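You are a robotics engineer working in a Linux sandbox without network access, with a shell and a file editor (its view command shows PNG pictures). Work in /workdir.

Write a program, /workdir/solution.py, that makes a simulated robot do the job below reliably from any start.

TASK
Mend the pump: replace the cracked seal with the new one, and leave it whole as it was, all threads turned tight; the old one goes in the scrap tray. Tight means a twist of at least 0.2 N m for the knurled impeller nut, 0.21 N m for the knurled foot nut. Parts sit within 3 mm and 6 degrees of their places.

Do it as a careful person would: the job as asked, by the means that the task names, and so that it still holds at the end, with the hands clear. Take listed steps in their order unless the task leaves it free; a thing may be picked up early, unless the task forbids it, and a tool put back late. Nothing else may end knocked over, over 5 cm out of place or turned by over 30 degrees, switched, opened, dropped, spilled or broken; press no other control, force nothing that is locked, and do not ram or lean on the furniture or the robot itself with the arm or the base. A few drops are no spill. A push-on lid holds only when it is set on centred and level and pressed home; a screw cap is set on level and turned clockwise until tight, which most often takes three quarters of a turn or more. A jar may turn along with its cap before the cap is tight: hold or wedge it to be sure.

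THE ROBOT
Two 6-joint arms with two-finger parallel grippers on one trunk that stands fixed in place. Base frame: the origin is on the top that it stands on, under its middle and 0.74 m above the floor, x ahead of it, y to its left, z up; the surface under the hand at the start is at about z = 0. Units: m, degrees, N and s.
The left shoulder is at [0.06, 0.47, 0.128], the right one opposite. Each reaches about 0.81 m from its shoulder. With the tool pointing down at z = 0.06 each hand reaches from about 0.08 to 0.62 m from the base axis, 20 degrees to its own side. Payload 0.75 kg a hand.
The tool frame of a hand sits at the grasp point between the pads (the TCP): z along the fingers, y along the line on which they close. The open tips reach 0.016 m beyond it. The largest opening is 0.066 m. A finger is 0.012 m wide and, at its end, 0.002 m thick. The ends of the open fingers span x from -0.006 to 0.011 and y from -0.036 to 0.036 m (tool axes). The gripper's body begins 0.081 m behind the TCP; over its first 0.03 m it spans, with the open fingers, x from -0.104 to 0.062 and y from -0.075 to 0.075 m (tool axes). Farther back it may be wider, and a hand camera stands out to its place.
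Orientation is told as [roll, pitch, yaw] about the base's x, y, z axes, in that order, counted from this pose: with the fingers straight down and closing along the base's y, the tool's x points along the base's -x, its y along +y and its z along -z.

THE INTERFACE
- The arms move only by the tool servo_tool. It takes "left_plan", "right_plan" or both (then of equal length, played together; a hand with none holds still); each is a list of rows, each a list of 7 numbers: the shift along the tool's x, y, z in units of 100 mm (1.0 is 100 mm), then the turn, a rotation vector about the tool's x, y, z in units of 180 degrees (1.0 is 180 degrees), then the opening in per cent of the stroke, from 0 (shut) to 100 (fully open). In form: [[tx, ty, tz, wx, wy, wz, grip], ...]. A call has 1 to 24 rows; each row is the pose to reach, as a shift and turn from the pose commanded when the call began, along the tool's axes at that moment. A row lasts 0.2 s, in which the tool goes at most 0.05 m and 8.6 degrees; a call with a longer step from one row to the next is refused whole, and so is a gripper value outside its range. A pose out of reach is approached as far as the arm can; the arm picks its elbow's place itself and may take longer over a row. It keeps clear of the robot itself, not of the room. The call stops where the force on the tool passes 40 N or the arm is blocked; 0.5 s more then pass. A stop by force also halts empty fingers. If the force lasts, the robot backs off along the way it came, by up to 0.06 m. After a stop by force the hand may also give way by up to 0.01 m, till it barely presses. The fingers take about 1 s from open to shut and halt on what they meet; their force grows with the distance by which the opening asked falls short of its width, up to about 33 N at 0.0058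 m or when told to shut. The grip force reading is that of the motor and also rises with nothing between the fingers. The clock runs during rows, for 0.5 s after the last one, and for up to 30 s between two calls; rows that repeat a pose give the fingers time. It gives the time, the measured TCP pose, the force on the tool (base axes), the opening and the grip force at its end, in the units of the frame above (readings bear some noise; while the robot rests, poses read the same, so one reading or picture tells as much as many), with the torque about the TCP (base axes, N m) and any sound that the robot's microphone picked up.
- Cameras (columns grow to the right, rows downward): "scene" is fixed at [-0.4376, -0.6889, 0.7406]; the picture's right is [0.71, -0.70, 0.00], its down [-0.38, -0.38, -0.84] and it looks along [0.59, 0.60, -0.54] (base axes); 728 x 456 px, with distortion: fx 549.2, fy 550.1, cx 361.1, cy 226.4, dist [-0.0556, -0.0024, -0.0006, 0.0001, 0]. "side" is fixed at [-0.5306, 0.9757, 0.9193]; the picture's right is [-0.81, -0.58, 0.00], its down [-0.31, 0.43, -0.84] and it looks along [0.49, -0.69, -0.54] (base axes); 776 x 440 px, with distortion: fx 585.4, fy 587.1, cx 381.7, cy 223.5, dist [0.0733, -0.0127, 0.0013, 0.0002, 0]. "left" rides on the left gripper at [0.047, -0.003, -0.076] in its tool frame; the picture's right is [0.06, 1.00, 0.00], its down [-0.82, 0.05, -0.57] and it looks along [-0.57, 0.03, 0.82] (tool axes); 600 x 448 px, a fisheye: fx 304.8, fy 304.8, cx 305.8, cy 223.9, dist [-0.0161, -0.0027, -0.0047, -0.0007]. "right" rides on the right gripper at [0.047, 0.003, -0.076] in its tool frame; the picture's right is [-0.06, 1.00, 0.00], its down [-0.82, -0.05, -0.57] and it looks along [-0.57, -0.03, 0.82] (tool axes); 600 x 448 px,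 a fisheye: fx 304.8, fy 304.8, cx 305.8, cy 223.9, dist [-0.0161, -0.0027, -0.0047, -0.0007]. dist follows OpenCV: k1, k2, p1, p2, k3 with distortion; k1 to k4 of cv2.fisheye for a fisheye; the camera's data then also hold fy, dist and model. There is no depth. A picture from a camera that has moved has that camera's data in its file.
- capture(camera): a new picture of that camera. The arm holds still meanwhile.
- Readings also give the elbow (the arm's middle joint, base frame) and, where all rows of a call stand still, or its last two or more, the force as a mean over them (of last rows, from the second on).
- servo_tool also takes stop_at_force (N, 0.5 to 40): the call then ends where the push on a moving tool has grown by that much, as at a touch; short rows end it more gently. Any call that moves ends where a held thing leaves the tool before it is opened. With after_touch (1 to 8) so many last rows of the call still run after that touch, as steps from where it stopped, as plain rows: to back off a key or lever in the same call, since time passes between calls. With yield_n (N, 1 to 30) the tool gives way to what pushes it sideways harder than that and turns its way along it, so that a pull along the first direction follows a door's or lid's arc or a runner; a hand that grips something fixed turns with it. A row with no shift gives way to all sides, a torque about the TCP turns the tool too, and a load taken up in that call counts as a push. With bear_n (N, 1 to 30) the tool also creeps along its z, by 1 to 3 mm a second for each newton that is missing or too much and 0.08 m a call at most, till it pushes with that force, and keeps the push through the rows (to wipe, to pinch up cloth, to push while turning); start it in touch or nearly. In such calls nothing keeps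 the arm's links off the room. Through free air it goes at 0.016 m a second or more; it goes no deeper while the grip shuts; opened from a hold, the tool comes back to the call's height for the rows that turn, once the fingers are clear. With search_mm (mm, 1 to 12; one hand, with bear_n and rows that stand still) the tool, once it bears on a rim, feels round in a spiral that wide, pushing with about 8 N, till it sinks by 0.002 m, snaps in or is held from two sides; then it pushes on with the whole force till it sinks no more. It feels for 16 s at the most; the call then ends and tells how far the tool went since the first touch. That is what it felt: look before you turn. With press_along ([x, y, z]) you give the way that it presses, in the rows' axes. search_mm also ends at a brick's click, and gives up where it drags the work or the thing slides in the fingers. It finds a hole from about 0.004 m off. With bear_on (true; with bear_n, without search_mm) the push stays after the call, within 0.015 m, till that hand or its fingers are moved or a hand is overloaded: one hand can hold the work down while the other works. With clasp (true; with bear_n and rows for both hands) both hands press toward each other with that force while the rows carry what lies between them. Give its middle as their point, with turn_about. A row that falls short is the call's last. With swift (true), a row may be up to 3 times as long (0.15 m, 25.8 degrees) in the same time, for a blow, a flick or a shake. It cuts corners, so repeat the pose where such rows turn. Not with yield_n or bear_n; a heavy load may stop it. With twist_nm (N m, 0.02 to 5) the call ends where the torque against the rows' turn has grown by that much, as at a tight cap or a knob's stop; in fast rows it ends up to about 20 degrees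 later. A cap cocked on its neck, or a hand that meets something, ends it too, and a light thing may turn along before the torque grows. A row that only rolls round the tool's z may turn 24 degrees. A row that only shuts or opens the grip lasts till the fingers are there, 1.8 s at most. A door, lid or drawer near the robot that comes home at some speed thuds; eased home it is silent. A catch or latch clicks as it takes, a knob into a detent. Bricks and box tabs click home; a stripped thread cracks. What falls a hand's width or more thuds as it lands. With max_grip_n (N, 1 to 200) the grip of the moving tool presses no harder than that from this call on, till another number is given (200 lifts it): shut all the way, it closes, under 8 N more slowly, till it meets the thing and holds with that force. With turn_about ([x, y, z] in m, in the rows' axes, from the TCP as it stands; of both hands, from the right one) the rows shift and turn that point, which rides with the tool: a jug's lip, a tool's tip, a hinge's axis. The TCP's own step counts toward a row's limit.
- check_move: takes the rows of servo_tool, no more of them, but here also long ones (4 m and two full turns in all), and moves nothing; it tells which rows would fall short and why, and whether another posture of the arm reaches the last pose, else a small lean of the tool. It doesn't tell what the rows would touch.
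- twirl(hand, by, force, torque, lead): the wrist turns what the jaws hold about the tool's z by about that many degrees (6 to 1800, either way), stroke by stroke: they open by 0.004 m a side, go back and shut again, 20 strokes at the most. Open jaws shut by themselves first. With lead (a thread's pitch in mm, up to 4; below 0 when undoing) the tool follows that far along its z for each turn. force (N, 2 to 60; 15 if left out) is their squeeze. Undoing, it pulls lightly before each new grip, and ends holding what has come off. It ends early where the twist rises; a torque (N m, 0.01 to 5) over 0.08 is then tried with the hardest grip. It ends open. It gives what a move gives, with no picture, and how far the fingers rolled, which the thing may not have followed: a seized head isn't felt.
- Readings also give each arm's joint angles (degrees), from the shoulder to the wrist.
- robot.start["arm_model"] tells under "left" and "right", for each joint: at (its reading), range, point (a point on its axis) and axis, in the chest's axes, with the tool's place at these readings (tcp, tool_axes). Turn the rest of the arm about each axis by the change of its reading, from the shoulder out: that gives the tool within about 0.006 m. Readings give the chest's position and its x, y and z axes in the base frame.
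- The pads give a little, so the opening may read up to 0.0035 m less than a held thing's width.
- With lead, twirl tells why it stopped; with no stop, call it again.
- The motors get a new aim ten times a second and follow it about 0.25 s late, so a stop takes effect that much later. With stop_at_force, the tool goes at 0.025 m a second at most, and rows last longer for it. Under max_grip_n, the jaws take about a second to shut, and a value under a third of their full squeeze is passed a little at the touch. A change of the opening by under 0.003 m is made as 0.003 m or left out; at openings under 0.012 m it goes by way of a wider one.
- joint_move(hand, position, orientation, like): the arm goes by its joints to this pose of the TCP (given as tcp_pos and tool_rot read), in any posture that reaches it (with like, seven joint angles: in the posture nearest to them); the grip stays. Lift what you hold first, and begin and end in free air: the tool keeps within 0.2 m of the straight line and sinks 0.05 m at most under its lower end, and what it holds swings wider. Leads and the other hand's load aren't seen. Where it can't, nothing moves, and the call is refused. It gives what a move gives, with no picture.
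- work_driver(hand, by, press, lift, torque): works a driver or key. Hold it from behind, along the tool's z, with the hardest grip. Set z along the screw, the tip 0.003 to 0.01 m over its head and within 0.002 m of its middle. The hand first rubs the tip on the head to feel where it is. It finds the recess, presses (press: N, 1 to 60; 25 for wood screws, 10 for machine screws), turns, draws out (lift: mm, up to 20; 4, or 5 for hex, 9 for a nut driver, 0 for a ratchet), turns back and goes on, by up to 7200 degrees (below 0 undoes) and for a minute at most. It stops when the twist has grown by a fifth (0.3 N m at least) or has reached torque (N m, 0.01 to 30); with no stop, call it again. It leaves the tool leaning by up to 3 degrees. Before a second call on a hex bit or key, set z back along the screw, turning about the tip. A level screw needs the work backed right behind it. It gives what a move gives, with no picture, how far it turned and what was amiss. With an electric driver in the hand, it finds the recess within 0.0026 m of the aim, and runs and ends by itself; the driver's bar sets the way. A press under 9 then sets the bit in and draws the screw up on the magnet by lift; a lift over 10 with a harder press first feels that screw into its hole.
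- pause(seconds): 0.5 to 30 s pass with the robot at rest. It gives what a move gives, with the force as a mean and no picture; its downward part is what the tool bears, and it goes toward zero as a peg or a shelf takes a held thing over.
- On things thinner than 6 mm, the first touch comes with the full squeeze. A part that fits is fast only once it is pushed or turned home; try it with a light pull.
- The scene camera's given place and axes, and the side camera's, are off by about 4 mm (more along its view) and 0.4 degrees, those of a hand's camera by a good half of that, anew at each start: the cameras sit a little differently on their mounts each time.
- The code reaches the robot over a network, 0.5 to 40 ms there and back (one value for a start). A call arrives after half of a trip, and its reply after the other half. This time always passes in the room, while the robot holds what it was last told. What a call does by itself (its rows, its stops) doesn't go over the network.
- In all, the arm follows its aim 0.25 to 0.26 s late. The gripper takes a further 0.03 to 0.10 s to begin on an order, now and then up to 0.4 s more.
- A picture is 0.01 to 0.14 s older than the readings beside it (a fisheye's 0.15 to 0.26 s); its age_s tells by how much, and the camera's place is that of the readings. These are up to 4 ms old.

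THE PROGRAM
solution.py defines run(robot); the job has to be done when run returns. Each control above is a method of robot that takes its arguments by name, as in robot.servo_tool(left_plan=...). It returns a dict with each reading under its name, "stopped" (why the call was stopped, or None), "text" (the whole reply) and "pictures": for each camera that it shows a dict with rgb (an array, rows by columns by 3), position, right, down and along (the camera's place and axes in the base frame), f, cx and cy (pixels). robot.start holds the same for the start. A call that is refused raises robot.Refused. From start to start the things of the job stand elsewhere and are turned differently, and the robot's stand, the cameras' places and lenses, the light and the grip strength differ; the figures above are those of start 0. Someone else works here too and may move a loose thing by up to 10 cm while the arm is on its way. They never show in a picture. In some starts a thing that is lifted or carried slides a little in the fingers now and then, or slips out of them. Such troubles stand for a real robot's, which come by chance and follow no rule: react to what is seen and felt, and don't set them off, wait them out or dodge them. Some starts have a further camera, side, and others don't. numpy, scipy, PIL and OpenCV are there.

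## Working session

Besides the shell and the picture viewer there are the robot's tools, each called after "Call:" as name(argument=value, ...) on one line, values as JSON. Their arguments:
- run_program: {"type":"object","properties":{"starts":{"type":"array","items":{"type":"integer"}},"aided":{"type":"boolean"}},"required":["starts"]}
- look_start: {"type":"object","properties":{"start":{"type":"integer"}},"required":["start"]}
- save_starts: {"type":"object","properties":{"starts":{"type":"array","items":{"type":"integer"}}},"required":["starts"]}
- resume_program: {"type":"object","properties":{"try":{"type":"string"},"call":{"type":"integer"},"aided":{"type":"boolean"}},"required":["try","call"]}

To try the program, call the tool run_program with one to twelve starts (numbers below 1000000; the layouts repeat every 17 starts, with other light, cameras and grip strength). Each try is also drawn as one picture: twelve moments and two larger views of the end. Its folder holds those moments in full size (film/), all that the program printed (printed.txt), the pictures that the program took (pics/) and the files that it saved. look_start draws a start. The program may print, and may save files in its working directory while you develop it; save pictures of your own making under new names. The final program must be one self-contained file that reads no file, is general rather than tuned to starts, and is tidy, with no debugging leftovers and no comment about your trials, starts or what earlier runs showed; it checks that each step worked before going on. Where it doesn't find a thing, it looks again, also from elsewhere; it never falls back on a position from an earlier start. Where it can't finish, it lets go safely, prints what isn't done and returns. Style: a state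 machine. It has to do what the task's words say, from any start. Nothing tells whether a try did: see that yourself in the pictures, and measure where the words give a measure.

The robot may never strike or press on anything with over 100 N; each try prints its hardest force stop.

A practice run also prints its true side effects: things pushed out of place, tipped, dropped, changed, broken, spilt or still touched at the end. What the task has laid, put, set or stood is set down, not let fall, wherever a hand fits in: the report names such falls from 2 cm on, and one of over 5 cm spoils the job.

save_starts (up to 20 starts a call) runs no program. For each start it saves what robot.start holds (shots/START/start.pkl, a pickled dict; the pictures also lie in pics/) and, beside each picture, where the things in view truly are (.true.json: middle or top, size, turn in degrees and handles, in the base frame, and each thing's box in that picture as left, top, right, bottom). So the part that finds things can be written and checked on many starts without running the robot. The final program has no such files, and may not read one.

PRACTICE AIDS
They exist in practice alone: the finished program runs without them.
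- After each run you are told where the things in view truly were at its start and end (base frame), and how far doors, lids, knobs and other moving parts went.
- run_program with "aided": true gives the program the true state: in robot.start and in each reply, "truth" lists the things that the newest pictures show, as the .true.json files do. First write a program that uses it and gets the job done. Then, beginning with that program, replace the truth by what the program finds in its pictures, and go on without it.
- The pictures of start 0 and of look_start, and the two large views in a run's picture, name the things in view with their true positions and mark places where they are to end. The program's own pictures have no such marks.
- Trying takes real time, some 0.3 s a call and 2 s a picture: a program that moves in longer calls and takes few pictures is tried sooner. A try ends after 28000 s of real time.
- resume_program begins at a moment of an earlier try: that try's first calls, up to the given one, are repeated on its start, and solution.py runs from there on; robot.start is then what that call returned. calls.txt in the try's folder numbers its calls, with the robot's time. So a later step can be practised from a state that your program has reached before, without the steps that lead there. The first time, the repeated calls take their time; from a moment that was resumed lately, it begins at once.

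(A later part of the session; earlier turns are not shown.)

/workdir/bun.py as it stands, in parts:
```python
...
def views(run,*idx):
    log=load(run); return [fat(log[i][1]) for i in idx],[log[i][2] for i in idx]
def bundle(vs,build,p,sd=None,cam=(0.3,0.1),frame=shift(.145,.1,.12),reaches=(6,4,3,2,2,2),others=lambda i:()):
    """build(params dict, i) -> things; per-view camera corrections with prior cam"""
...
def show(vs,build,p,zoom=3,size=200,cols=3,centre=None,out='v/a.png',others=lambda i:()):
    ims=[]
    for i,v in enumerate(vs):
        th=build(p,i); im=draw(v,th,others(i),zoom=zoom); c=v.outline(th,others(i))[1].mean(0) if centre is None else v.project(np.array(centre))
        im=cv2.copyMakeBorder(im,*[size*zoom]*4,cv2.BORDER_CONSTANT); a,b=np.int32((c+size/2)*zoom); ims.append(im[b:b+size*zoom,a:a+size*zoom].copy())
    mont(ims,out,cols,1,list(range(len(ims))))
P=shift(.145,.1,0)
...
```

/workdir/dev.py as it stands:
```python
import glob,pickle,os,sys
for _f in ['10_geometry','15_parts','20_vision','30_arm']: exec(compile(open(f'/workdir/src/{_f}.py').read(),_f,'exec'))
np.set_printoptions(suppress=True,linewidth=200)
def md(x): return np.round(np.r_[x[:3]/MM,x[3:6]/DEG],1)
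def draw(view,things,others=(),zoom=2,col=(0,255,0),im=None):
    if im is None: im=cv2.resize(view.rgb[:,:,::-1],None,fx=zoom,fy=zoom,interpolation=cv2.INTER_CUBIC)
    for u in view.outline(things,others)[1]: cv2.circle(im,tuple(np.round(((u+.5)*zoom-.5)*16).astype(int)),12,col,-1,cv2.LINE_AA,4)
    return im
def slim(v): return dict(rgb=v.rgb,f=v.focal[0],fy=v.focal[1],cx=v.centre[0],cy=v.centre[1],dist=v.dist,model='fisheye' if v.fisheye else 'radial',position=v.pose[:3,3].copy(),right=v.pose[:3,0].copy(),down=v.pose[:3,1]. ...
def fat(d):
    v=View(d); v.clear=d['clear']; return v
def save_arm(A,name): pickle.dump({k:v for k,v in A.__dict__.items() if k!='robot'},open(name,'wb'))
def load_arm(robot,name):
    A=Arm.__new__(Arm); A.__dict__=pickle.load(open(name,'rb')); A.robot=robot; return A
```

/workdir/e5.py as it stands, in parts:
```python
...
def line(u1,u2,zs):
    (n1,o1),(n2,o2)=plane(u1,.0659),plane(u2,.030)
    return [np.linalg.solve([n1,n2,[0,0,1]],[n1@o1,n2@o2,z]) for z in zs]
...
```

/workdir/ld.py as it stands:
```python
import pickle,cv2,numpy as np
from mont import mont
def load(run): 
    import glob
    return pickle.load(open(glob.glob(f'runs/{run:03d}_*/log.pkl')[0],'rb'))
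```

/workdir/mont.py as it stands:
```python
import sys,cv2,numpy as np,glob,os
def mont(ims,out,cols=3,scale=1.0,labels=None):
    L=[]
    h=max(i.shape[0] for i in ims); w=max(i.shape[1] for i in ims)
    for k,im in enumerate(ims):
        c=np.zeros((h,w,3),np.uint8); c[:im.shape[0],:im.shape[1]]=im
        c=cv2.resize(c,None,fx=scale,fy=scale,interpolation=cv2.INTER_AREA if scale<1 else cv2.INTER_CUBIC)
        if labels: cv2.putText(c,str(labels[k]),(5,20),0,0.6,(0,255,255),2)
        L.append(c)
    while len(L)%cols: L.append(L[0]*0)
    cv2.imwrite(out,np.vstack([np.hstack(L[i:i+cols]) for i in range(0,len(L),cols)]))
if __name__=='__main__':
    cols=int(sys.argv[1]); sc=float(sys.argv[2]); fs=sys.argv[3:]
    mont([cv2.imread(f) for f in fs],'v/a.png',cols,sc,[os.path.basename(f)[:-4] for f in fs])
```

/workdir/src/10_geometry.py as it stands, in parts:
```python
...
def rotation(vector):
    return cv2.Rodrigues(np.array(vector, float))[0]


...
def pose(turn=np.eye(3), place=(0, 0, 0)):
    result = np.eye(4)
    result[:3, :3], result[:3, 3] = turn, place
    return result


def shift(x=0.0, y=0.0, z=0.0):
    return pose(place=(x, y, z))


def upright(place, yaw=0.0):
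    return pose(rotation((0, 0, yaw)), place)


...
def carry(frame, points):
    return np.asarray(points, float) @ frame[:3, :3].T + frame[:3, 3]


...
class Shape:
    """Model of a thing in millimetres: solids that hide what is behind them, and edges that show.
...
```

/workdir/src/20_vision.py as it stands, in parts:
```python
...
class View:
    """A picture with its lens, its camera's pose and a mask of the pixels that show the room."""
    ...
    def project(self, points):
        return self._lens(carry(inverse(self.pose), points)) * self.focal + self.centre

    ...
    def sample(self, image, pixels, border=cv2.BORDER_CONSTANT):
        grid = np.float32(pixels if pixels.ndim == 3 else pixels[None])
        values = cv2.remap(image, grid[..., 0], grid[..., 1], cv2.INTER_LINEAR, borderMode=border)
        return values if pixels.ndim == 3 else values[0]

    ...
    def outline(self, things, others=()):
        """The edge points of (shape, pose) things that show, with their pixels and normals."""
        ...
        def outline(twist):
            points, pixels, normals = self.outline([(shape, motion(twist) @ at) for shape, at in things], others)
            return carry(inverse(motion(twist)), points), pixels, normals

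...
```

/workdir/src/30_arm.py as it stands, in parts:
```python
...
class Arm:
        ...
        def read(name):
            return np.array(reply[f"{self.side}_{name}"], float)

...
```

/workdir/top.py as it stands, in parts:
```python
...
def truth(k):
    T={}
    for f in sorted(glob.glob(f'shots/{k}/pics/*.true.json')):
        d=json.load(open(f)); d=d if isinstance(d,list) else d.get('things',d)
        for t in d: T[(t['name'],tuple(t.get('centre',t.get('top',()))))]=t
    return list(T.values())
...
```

View /workdir/v/a.png

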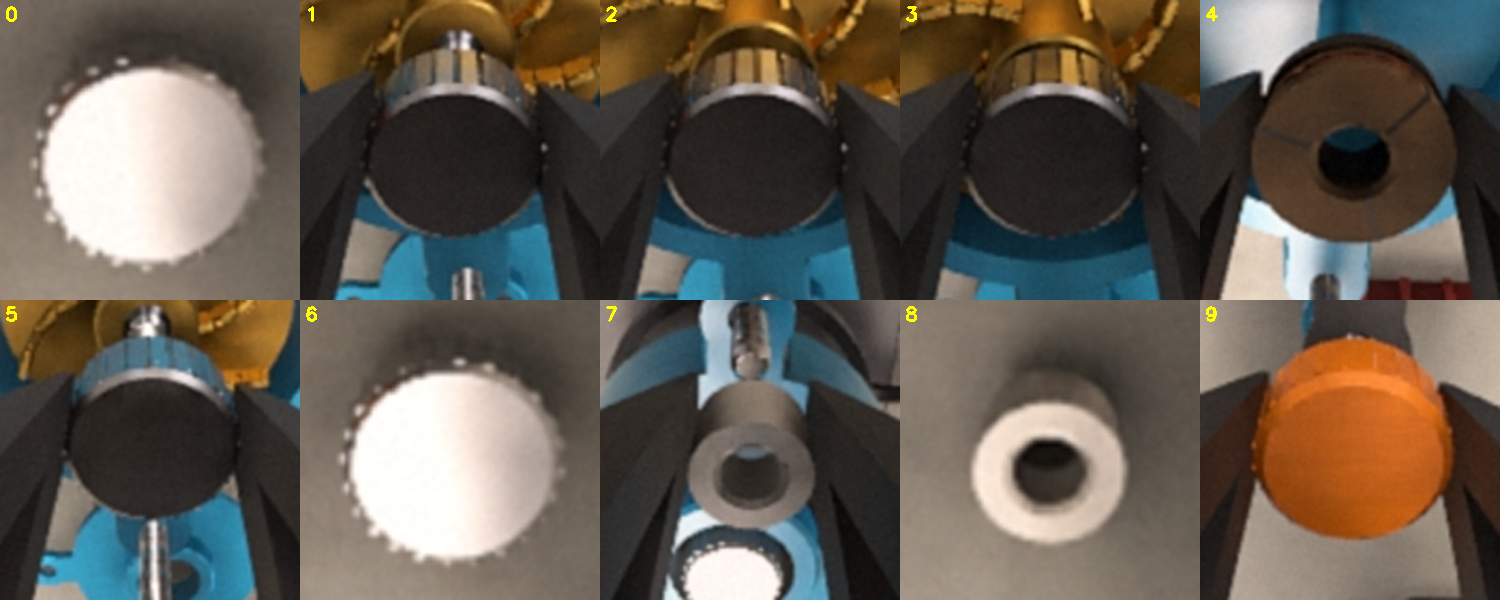

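```bash
cd /workdir && cat > b4.py <<'E'
exec(open('bun.py').read())
G=lambda p:type('g',(),p)
B=[(BODY,P),(VOLUTE,P)]
vs,T=views(10,7,8,9,10,11,12,13); v2,T2=views(13,9,10,8); vs+=v2; T+=T2
def build(p,i):
    g=G(p); S=Shape(tubes=[(0,0,0,g.cz,g.r,0),(0,0,0,14,g.tr,0)],rings=[(0,0,14,g.tr),(0,0,g.cz,g.r),(0,0,0,g.r)],pitch=2)
    if i<5: return [(S,P@shift(z=.134))]+B
    if i==5: return [(S,T[i]@pose(DOWN)@shift(g.ax*MM,g.ay*MM,g.az*MM))]
    if i==6: return [(S,shift(g.bx*MM,g.by*MM))]
    if i==9: return [(S,shift(g.dx*MM,g.dy*MM))]
    return [(S,T[i]@pose(DOWN)@shift(g.cx*MM,g.cy*MM,g.c_z*MM))]
p=bundle(vs,build,dict(r=13,tr=12,cz=12.8,ax=0,ay=0,az=-19.5,bx=365.7,by=105,dx=365.7,dy=105,cx=-.5,cy=0,c_z=-18),sd=dict(r=.5,tr=.5,cz=.5,c_z=.7),reaches=(4,3,2,2,2))
ims=[]
for i in (5,7,6,4):
    v=vs[i]; th=build(p,i)[:1]; u=np.int32(v.outline(th)[1].mean(0)*3); ims.append(draw(v,th,zoom=3)[u[1]-180:u[1]+180,u[0]-180:u[0]+180])
log=load(5); print([(i,l[0]) for i,l in enumerate(log)])
vs,T=views(5,*range(len(log))); vs=[v for v,l in zip(vs,log) if 'seat' not in l[0]][-6:]; v2,T2=views(6,0); v3,_=views(8,0); vs+=v2+v3
def build(p,i):
    g=G(p); S=Shape(tubes=[(0,0,g.hz,g.cz,g.r,0),(0,0,14,26,g.tr,0),(0,0,0,14,g.nr,0)],rings=[(0,0,26,g.tr),(0,0,g.cz,g.r),(0,0,g.hz,g.r),(0,0,0,g.nr)],flanks=[(0,0,0,12,g.nr)],pitch=2)
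    if i<len(vs)-2: return [(S,P@shift(0,s*.066,.148)) for s in(1,-1)]+[(BODY,P),(STRAINER,P@shift(z=.13)),(PLATE,P@shift(z=.124))]
    if i==len(vs)-2: return [(S,T2[0]@pose(DOWN)@shift(g.ax*MM,g.ay*MM,g.az*MM))]
    return [(S,shift(g.bx*MM,g.by*MM))]
p=bundle(vs,build,dict(r=14,tr=12.7,cz=24.5,hz=14,nr=9.2,ax=0,ay=0,az=-26,bx=310,by=83),sd=dict(r=.5,tr=.5,cz=.7),reaches=(9,6,4,3,2,2,2))
for i in (-2,-1,0,3):
    v=vs[i]; th=build(p,i%len(vs))[:1]; u=np.int32(v.outline(th)[1].mean(0)*3).clip(180); ims.append(draw(v,th,zoom=3)[u[1]-180:u[1]+180,u[0]-180:u[0]+180])
mont(ims,'v/a.png',4,1)
E
python b4.py
```

```text
r=13.15(0.04) tr=12.14(0.04) cz=12.96(0.10) ax=-0.07(0.39) ay=0.03(0.34) az=-21.39(0.54) bx=365.68(0.36) by=105.47(0.53) dx=364.70(0.36) dy=105.41(0.53) cx=-1.43(0.31) cy=0.09(0.24) c_z=-16.67(0.39) support 0.81
[(0, 'cal'), (1, 'cal'), (2, 'cal'), (3, 'cal'), (4, 'cal'), (5, 'cal'), (6, 'pre'), (7, 'at'), (8, 'closed'), (9, 'tw'), (10, 'tw'), (11, 'tw'), (12, 'tw')]
r=14.07(0.03) tr=14.06(0.03) cz=25.99(0.07) hz=13.92(0.12) nr=8.61(0.07) ax=-0.04(0.83) ay=0.25(0.41) az=-26.43(1.73) bx=312.00(0.34) by=82.63(0.46) support 0.73
```

View /workdir/v/a.png

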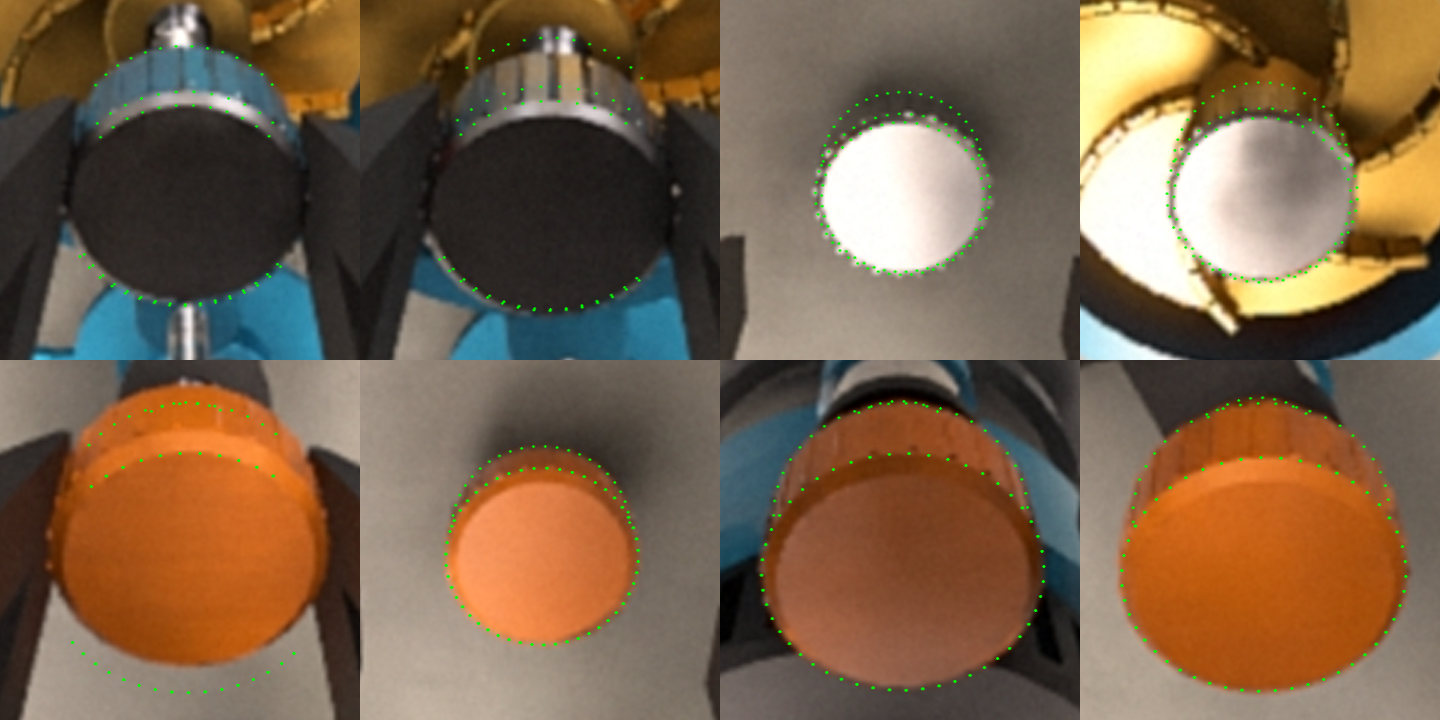

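```bash
cd /workdir && cat > b5.py <<'E'
exec(open('bun.py').read())
from top import truth
G=lambda p:type('g',(),p)
S={k:pickle.load(open(f'shots/{k}/start.pkl','rb')) for k in range(17)}
def tp(k,n):
    t=[t for t in truth(k) if t['name']==n and 'centre' in t][0]; return upright((*t['centre'][:2],0),t['yaw']*DEG),t
if __name__=='__main__':
  print(tp(1,'drainage pump leaflet')[1]); print(tp(1,'scrap tray')[1])
  ims=[]
  for k,c in ((1,'scene'),(8,'scene'),(10,'scene'),(13,'left'),(0,'left'),(2,'left')):
    v=View(S[k]['pictures'][c]); L,t=tp(k,'drainage pump leaflet'); a,b,h=np.array(t['size'])*1000; a/=2;b/=2
    box=Shape(lines=[((-a,s*b,z),(a,s*b,z)) for s in(1,-1) for z in(0,h)]+[((s*a,-b,z),(s*a,b,z)) for s in(1,-1) for z in(0,h)],pitch=1.5)
    pole=Shape(rings=[(0,0,z,45) for z in (0,35)],lines=[((0,0,50),(-250,0,550)),((0,0,0),(0,0,500))],pitch=2)
    feet=Shape(rings=[(60,s*470,20,100) for s in(1,-1)])
    ims.append(draw(v,[(box,L),(pole,np.eye(4)),(feet,np.eye(4))],zoom=1))
  mont(ims,'v/a.png',2,1)
E
python b5.py
```

```text
{'name': 'drainage pump leaflet', 'centre': [0.51, 0.341, 0.133], 'size': [0.42, 0.193, 0.265], 'yaw': -89.0, 'tilt': 0, 'foot_top_z': [0.0, 0.265], 'box': [324, 121, 439, 232]}
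{'name': 'scrap tray', 'centre': [0.22, -0.26, 0.022], 'size': [0.18, 0.13, 0.044], 'yaw': -90.0, 'tilt': 0, 'foot_top_z': [0.0, 0.044], 'box': [423, 272, 496, 332]}
```

View /workdir/v/a.png

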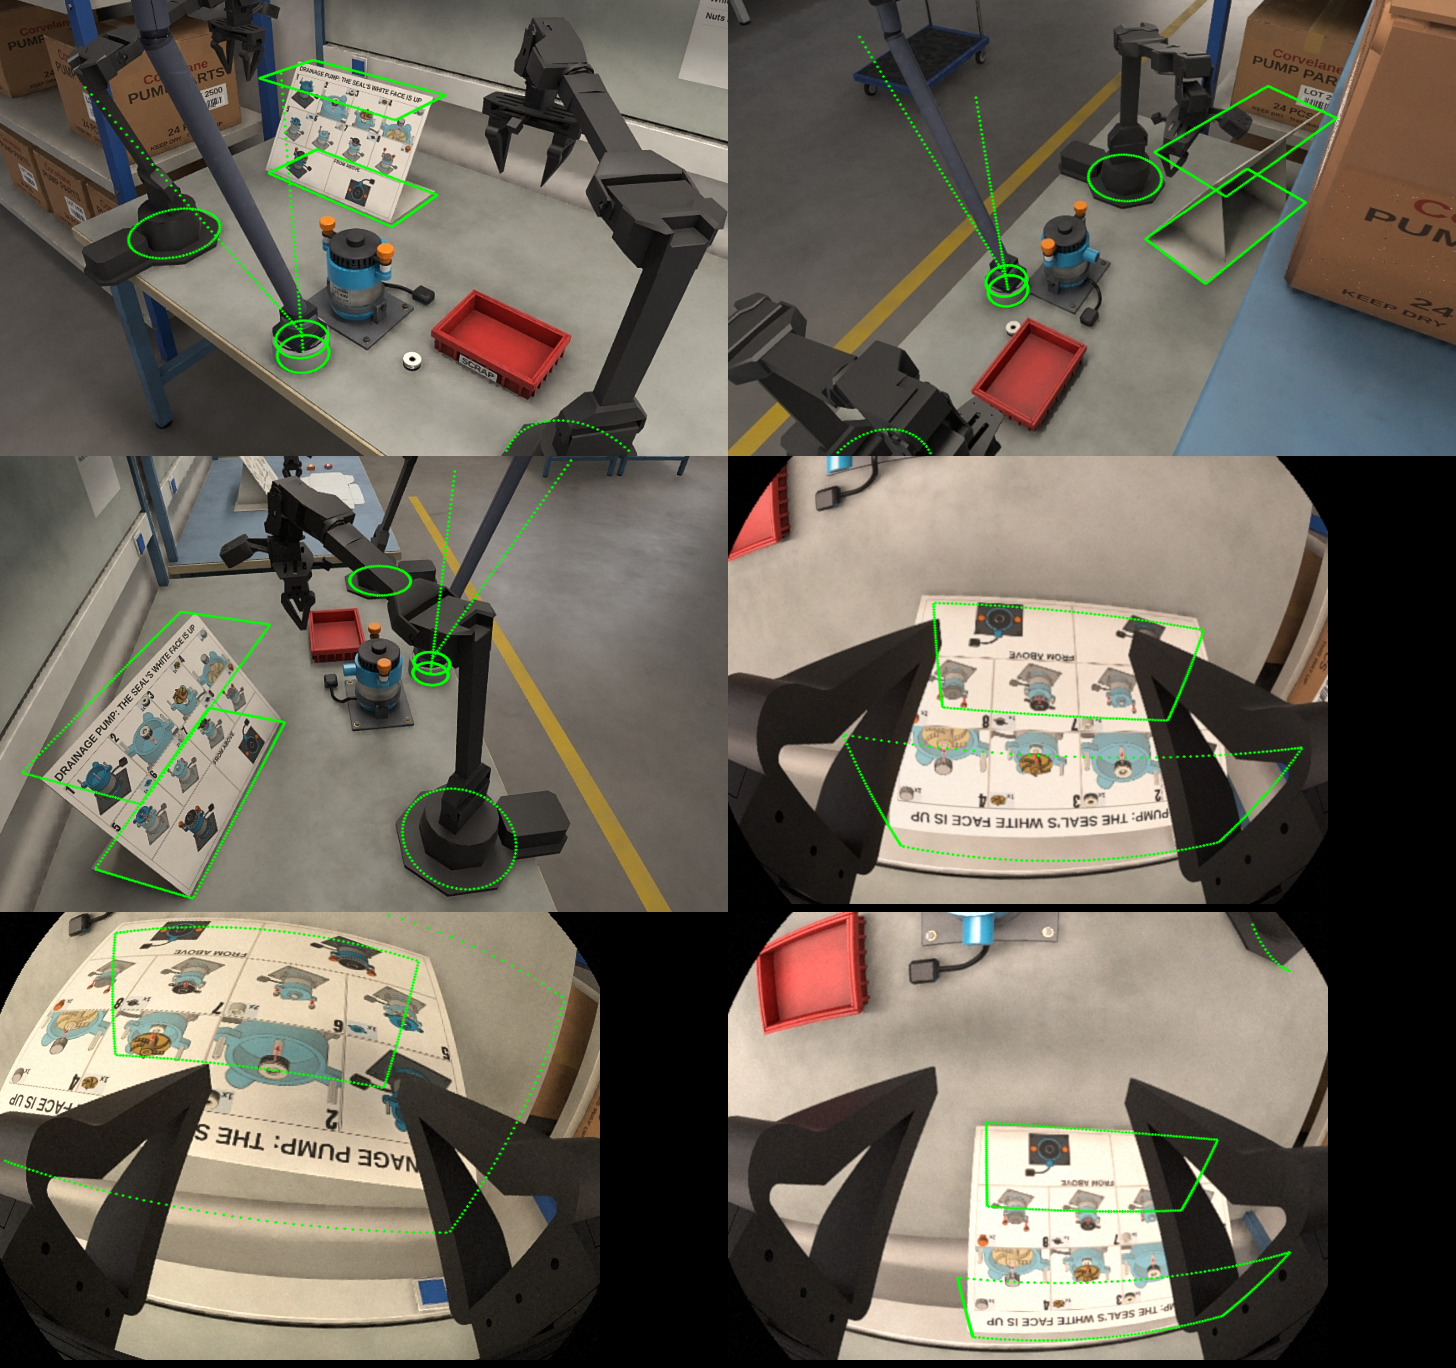

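```bash
cd /workdir && cat > b6.py <<'E'
exec(open('b5.py').read().split("if __name__")[0])
ks=[(k,c) for k in (1,3,5,6,7,9,10,12,14) for c in ('scene','side')]
vs=[View(S[k]['pictures'][c]) for k,c in ks]; LP=[tp(k,'drainage pump leaflet')[0] for k,c in ks]; TP=[tp(k,'scrap tray')[0] for k,c in ks]
def rect(a,b,z): c=[(a,b,z),(-a,b,z),(-a,-b,z),(a,-b,z)]; return [(c[i-1],c[i]) for i in range(4)]
def build(p,i):
    g=G(p); c=[(g.w,g.y0,1),(-g.w,g.y0,1),(-g.w,g.y1,g.z1),(g.w,g.y1,g.z1)]
    leaf=Shape(lines=[(c[j-1],c[j]) for j in range(4)])
    pole=Shape(flanks=[(0,0,z,z+100,g.pr) for z in (60,160,260)])
    foot=Shape(tubes=[(0,0,0,g.fz,g.fr,0)],rings=[(0,0,0,g.fr),(0,0,g.fz,g.fr)])
    tray=Shape(boxes=[(-g.a,g.a,-g.b,-g.ib,0,44),(-g.a,g.a,g.ib,g.b,0,44),(-g.a,-g.ia,-g.b,g.b,0,44),(g.ia,g.a,-g.b,g.b,0,44)],lines=rect(g.a,g.b,44)+rect(g.ia,g.ib,44)+rect(g.ia,g.ib,8))
    return [(leaf,LP[i]),(tray,TP[i]),(foot,np.eye(4)),(pole,pose(rotation((0,-g.lean*DEG,0)),(g.px*MM,0,.05)))]
p=bundle(vs,build,dict(w=210,y0=-96,y1=92,z1=265,pr=20,lean=15,px=0,fr=47,fz=35,a=88,b=63,ia=82,ib=57),sd=dict(lean=3,px=10,pr=5,fr=5,fz=5,y1=5),cam=(6,.3),reaches=(9,7,5,4,3,2,2))
ims=[draw(vs[i],build(p,i),zoom=1) for i in (0,8)]
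# rectified leaflet
T=[]
for i in (0,2,12):
    u,w=np.meshgrid(np.linspace(-210,210,420),np.linspace(1,0,325)); q=np.stack([u,p['y0']+w*(p['y1']-p['y0']),w*p['z1']],-1)*MM
    T.append(vs[i].sample(vs[i].rgb,vs[i].project(carry(LP[i],q)))[:,:,::-1])
ims.append(T[0])
log=load(13); v=fat(log[7][1]); lg=load(11); v=fat(lg[3][1])
x,y=np.meshgrid(np.arange(-100,200,.5),np.arange(120,-120,-.5)); o=v.sample(v.rgb,v.project(np.stack([x*MM+.145,y*MM+.1,x*0+.008],-1)))[:,:,::-1].copy()
for t in range(-100,201,50): cv2.line(o,((t+100)*2,0),((t+100)*2,999),(0,255,0)); cv2.line(o,(0,(120-t)*2),(999,(120-t)*2),(0,255,0))
ims.append(o)
mont(ims,'v/a.png',2,1)
E
python b6.py
```

```text
Traceback (most recent call last):
  File "/workdir/b6.py", line 3, in <module>
    vs=[View(S[k]['pictures'][c]) for k,c in ks]; LP=[tp(k,'drainage pump leaflet')[0] for k,c in ks]; TP=[tp(k,'scrap tray')[0] for k,c in ks]
                                                                                                           ~~^^^^^^^^^^^^^^^^
  File "<string>", line 6, in tp
IndexError: list index out of range
```

```bash
cd /workdir && sed -i 's/(1,3,5,6,7,9,10,12,14)/(1,3,6,7,9,10,12,14,15)/' b6.py && python b6.py && python -c "
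from top import truth
for k in (0,5,8): print([t for t in truth(k) if 'tray' in t['name']])"
```

```text
w=212.46(0.15) y0=-89.95(0.34) y1=70.74(0.53) z1=277.46(0.52) pr=15.79(0.10) lean=18.37(0.09) px=18.41(0.34) fr=46.26(0.12) fz=54.46(0.33) a=90.53(0.13) b=65.46(0.11) ia=90.51(0.13) ib=65.44(0.11) support 0.75
[{'name': 'scrap tray', 'top': [0.06, -0.172, 0.008], 'size': [0.164, 0.114], 'yaw': 178.0}]
[{'name': 'scrap tray', 'top': [0.22, -0.11, 0.008], 'size': [0.164, 0.114], 'yaw': -90.0}]
[{'name': 'scrap tray', 'top': [0.17, -0.16, 0.008], 'size': [0.164, 0.114], 'yaw': -90.0}]
```

View /workdir/v/a.png

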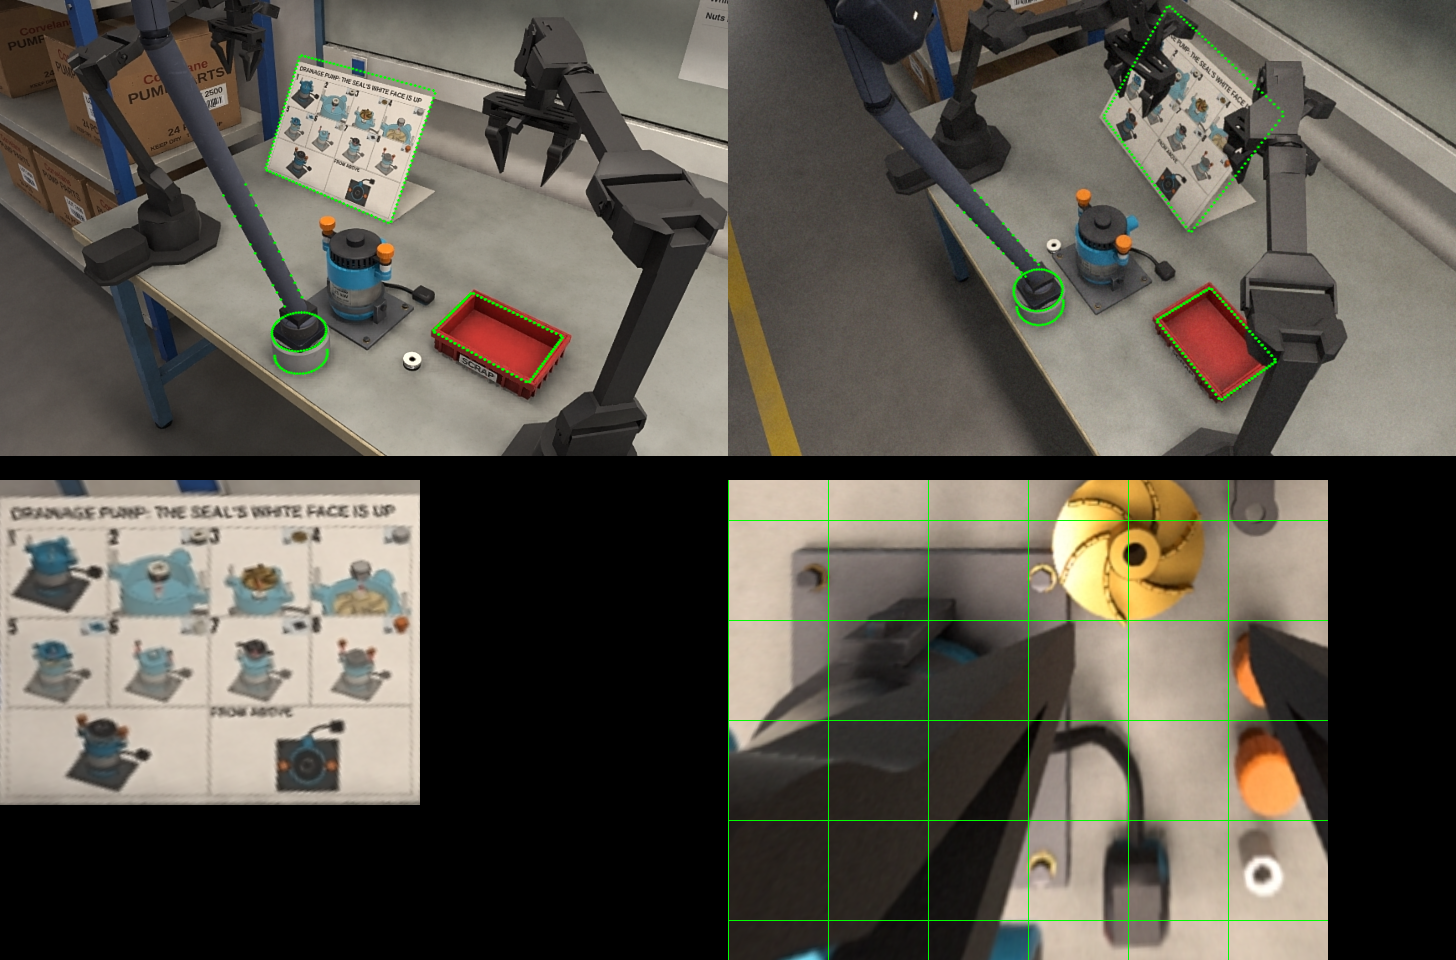

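```bash
cd /workdir && cat > b7.py <<'E'
exec(open('b5.py').read().split("if __name__")[0])
ks=[(1,'scene'),(3,'scene'),(10,'scene'),(16,'scene'),(2,'scene'),(6,'scene'),(12,'scene'),(6,'side'),(10,'side'),(16,'side'),(12,'side')]
vs=[View(S[k]['pictures'][c]) for k,c in ks]; LP=[tp(k,'drainage pump leaflet')[0] for k,c in ks]
def build(p,i):
    g=G(p); c=[(g.w,-95,2),(-g.w,-95,2),(-g.w,g.y1,265),(g.w,g.y1,265)]
    return [(Shape(lines=[(c[j-1],c[j]) for j in range(4)],pitch=1.5),LP[i])]
p=bundle(vs,build,dict(w=210,y1=70),sd=dict(y1=8),cam=(4,.25),reaches=(7,5,4,3,2,2))
T=[]
for i in (0,1,2):
    u,w=np.meshgrid(np.linspace(-210,210,420),np.linspace(1,0,300)); q=np.stack([u,-95+w*(p['y1']+95),2+w*263],-1)*MM
    t=vs[i].sample(vs[i].smooth,vs[i].project(carry(LP[i],q))).mean(2); T.append(t/np.percentile(t,80))
m=cv2.resize(np.median(T,0),(20,12),interpolation=cv2.INTER_AREA)
for r in m: print('"'+''.join('#' if x<.6 else '+' if x<.8 else '.' for x in r)+'",')
def rect(a,b,z): c=[(a,b,z),(-a,b,z),(-a,-b,z),(a,-b,z)]; return [(c[i-1],c[i]) for i in range(4)]
vs,_=views(12,4,5,7,8,9); vs+=views(8,1,2)[0]; TP=upright((.22,-.16,0),-90*DEG)
def build(p,i):
    g=G(p); return [(Shape(boxes=[(-86,86,-61,-58,0,44),(-86,86,58,61,0,44),(-86,-83,-61,61,0,44),(83,86,-61,61,0,44)],lines=rect(g.a,g.b,44)+rect(g.ra,g.rb,44)+rect(g.ia,g.ib,8)),TP)]
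O=lambda i:[(BODY,P)]+([(STRAINER,P@shift(z=.13))] if i>4 else [])
p=bundle(vs,build,dict(a=90,b=65,ra=83,rb=58,ia=82,ib=57),others=O,reaches=(3,2,2,2),cam=(1,.2))
show(vs,build,p,zoom=3,size=170,others=O,cols=4)
E
python b7.py
```

```text
w=211.50(0.26) y1=55.24(0.41) support 0.92
".+..................",
"....................",
".+#+....+...........",
".###..++++.+#+..+++.",
"..++.+++++.+++.++++.",
"..+.................",
"..#+...+...+#...++..",
".+#+..+++..++...++..",
"....+...............",
"....##.......++#....",
"...+##+......###....",
"....+#.......###....",
a=92.30(0.32) b=63.64(0.21) ra=80.71(0.44) rb=59.56(0.17) ia=82.82(0.42) ib=57.00(2.00) support 0.76
```

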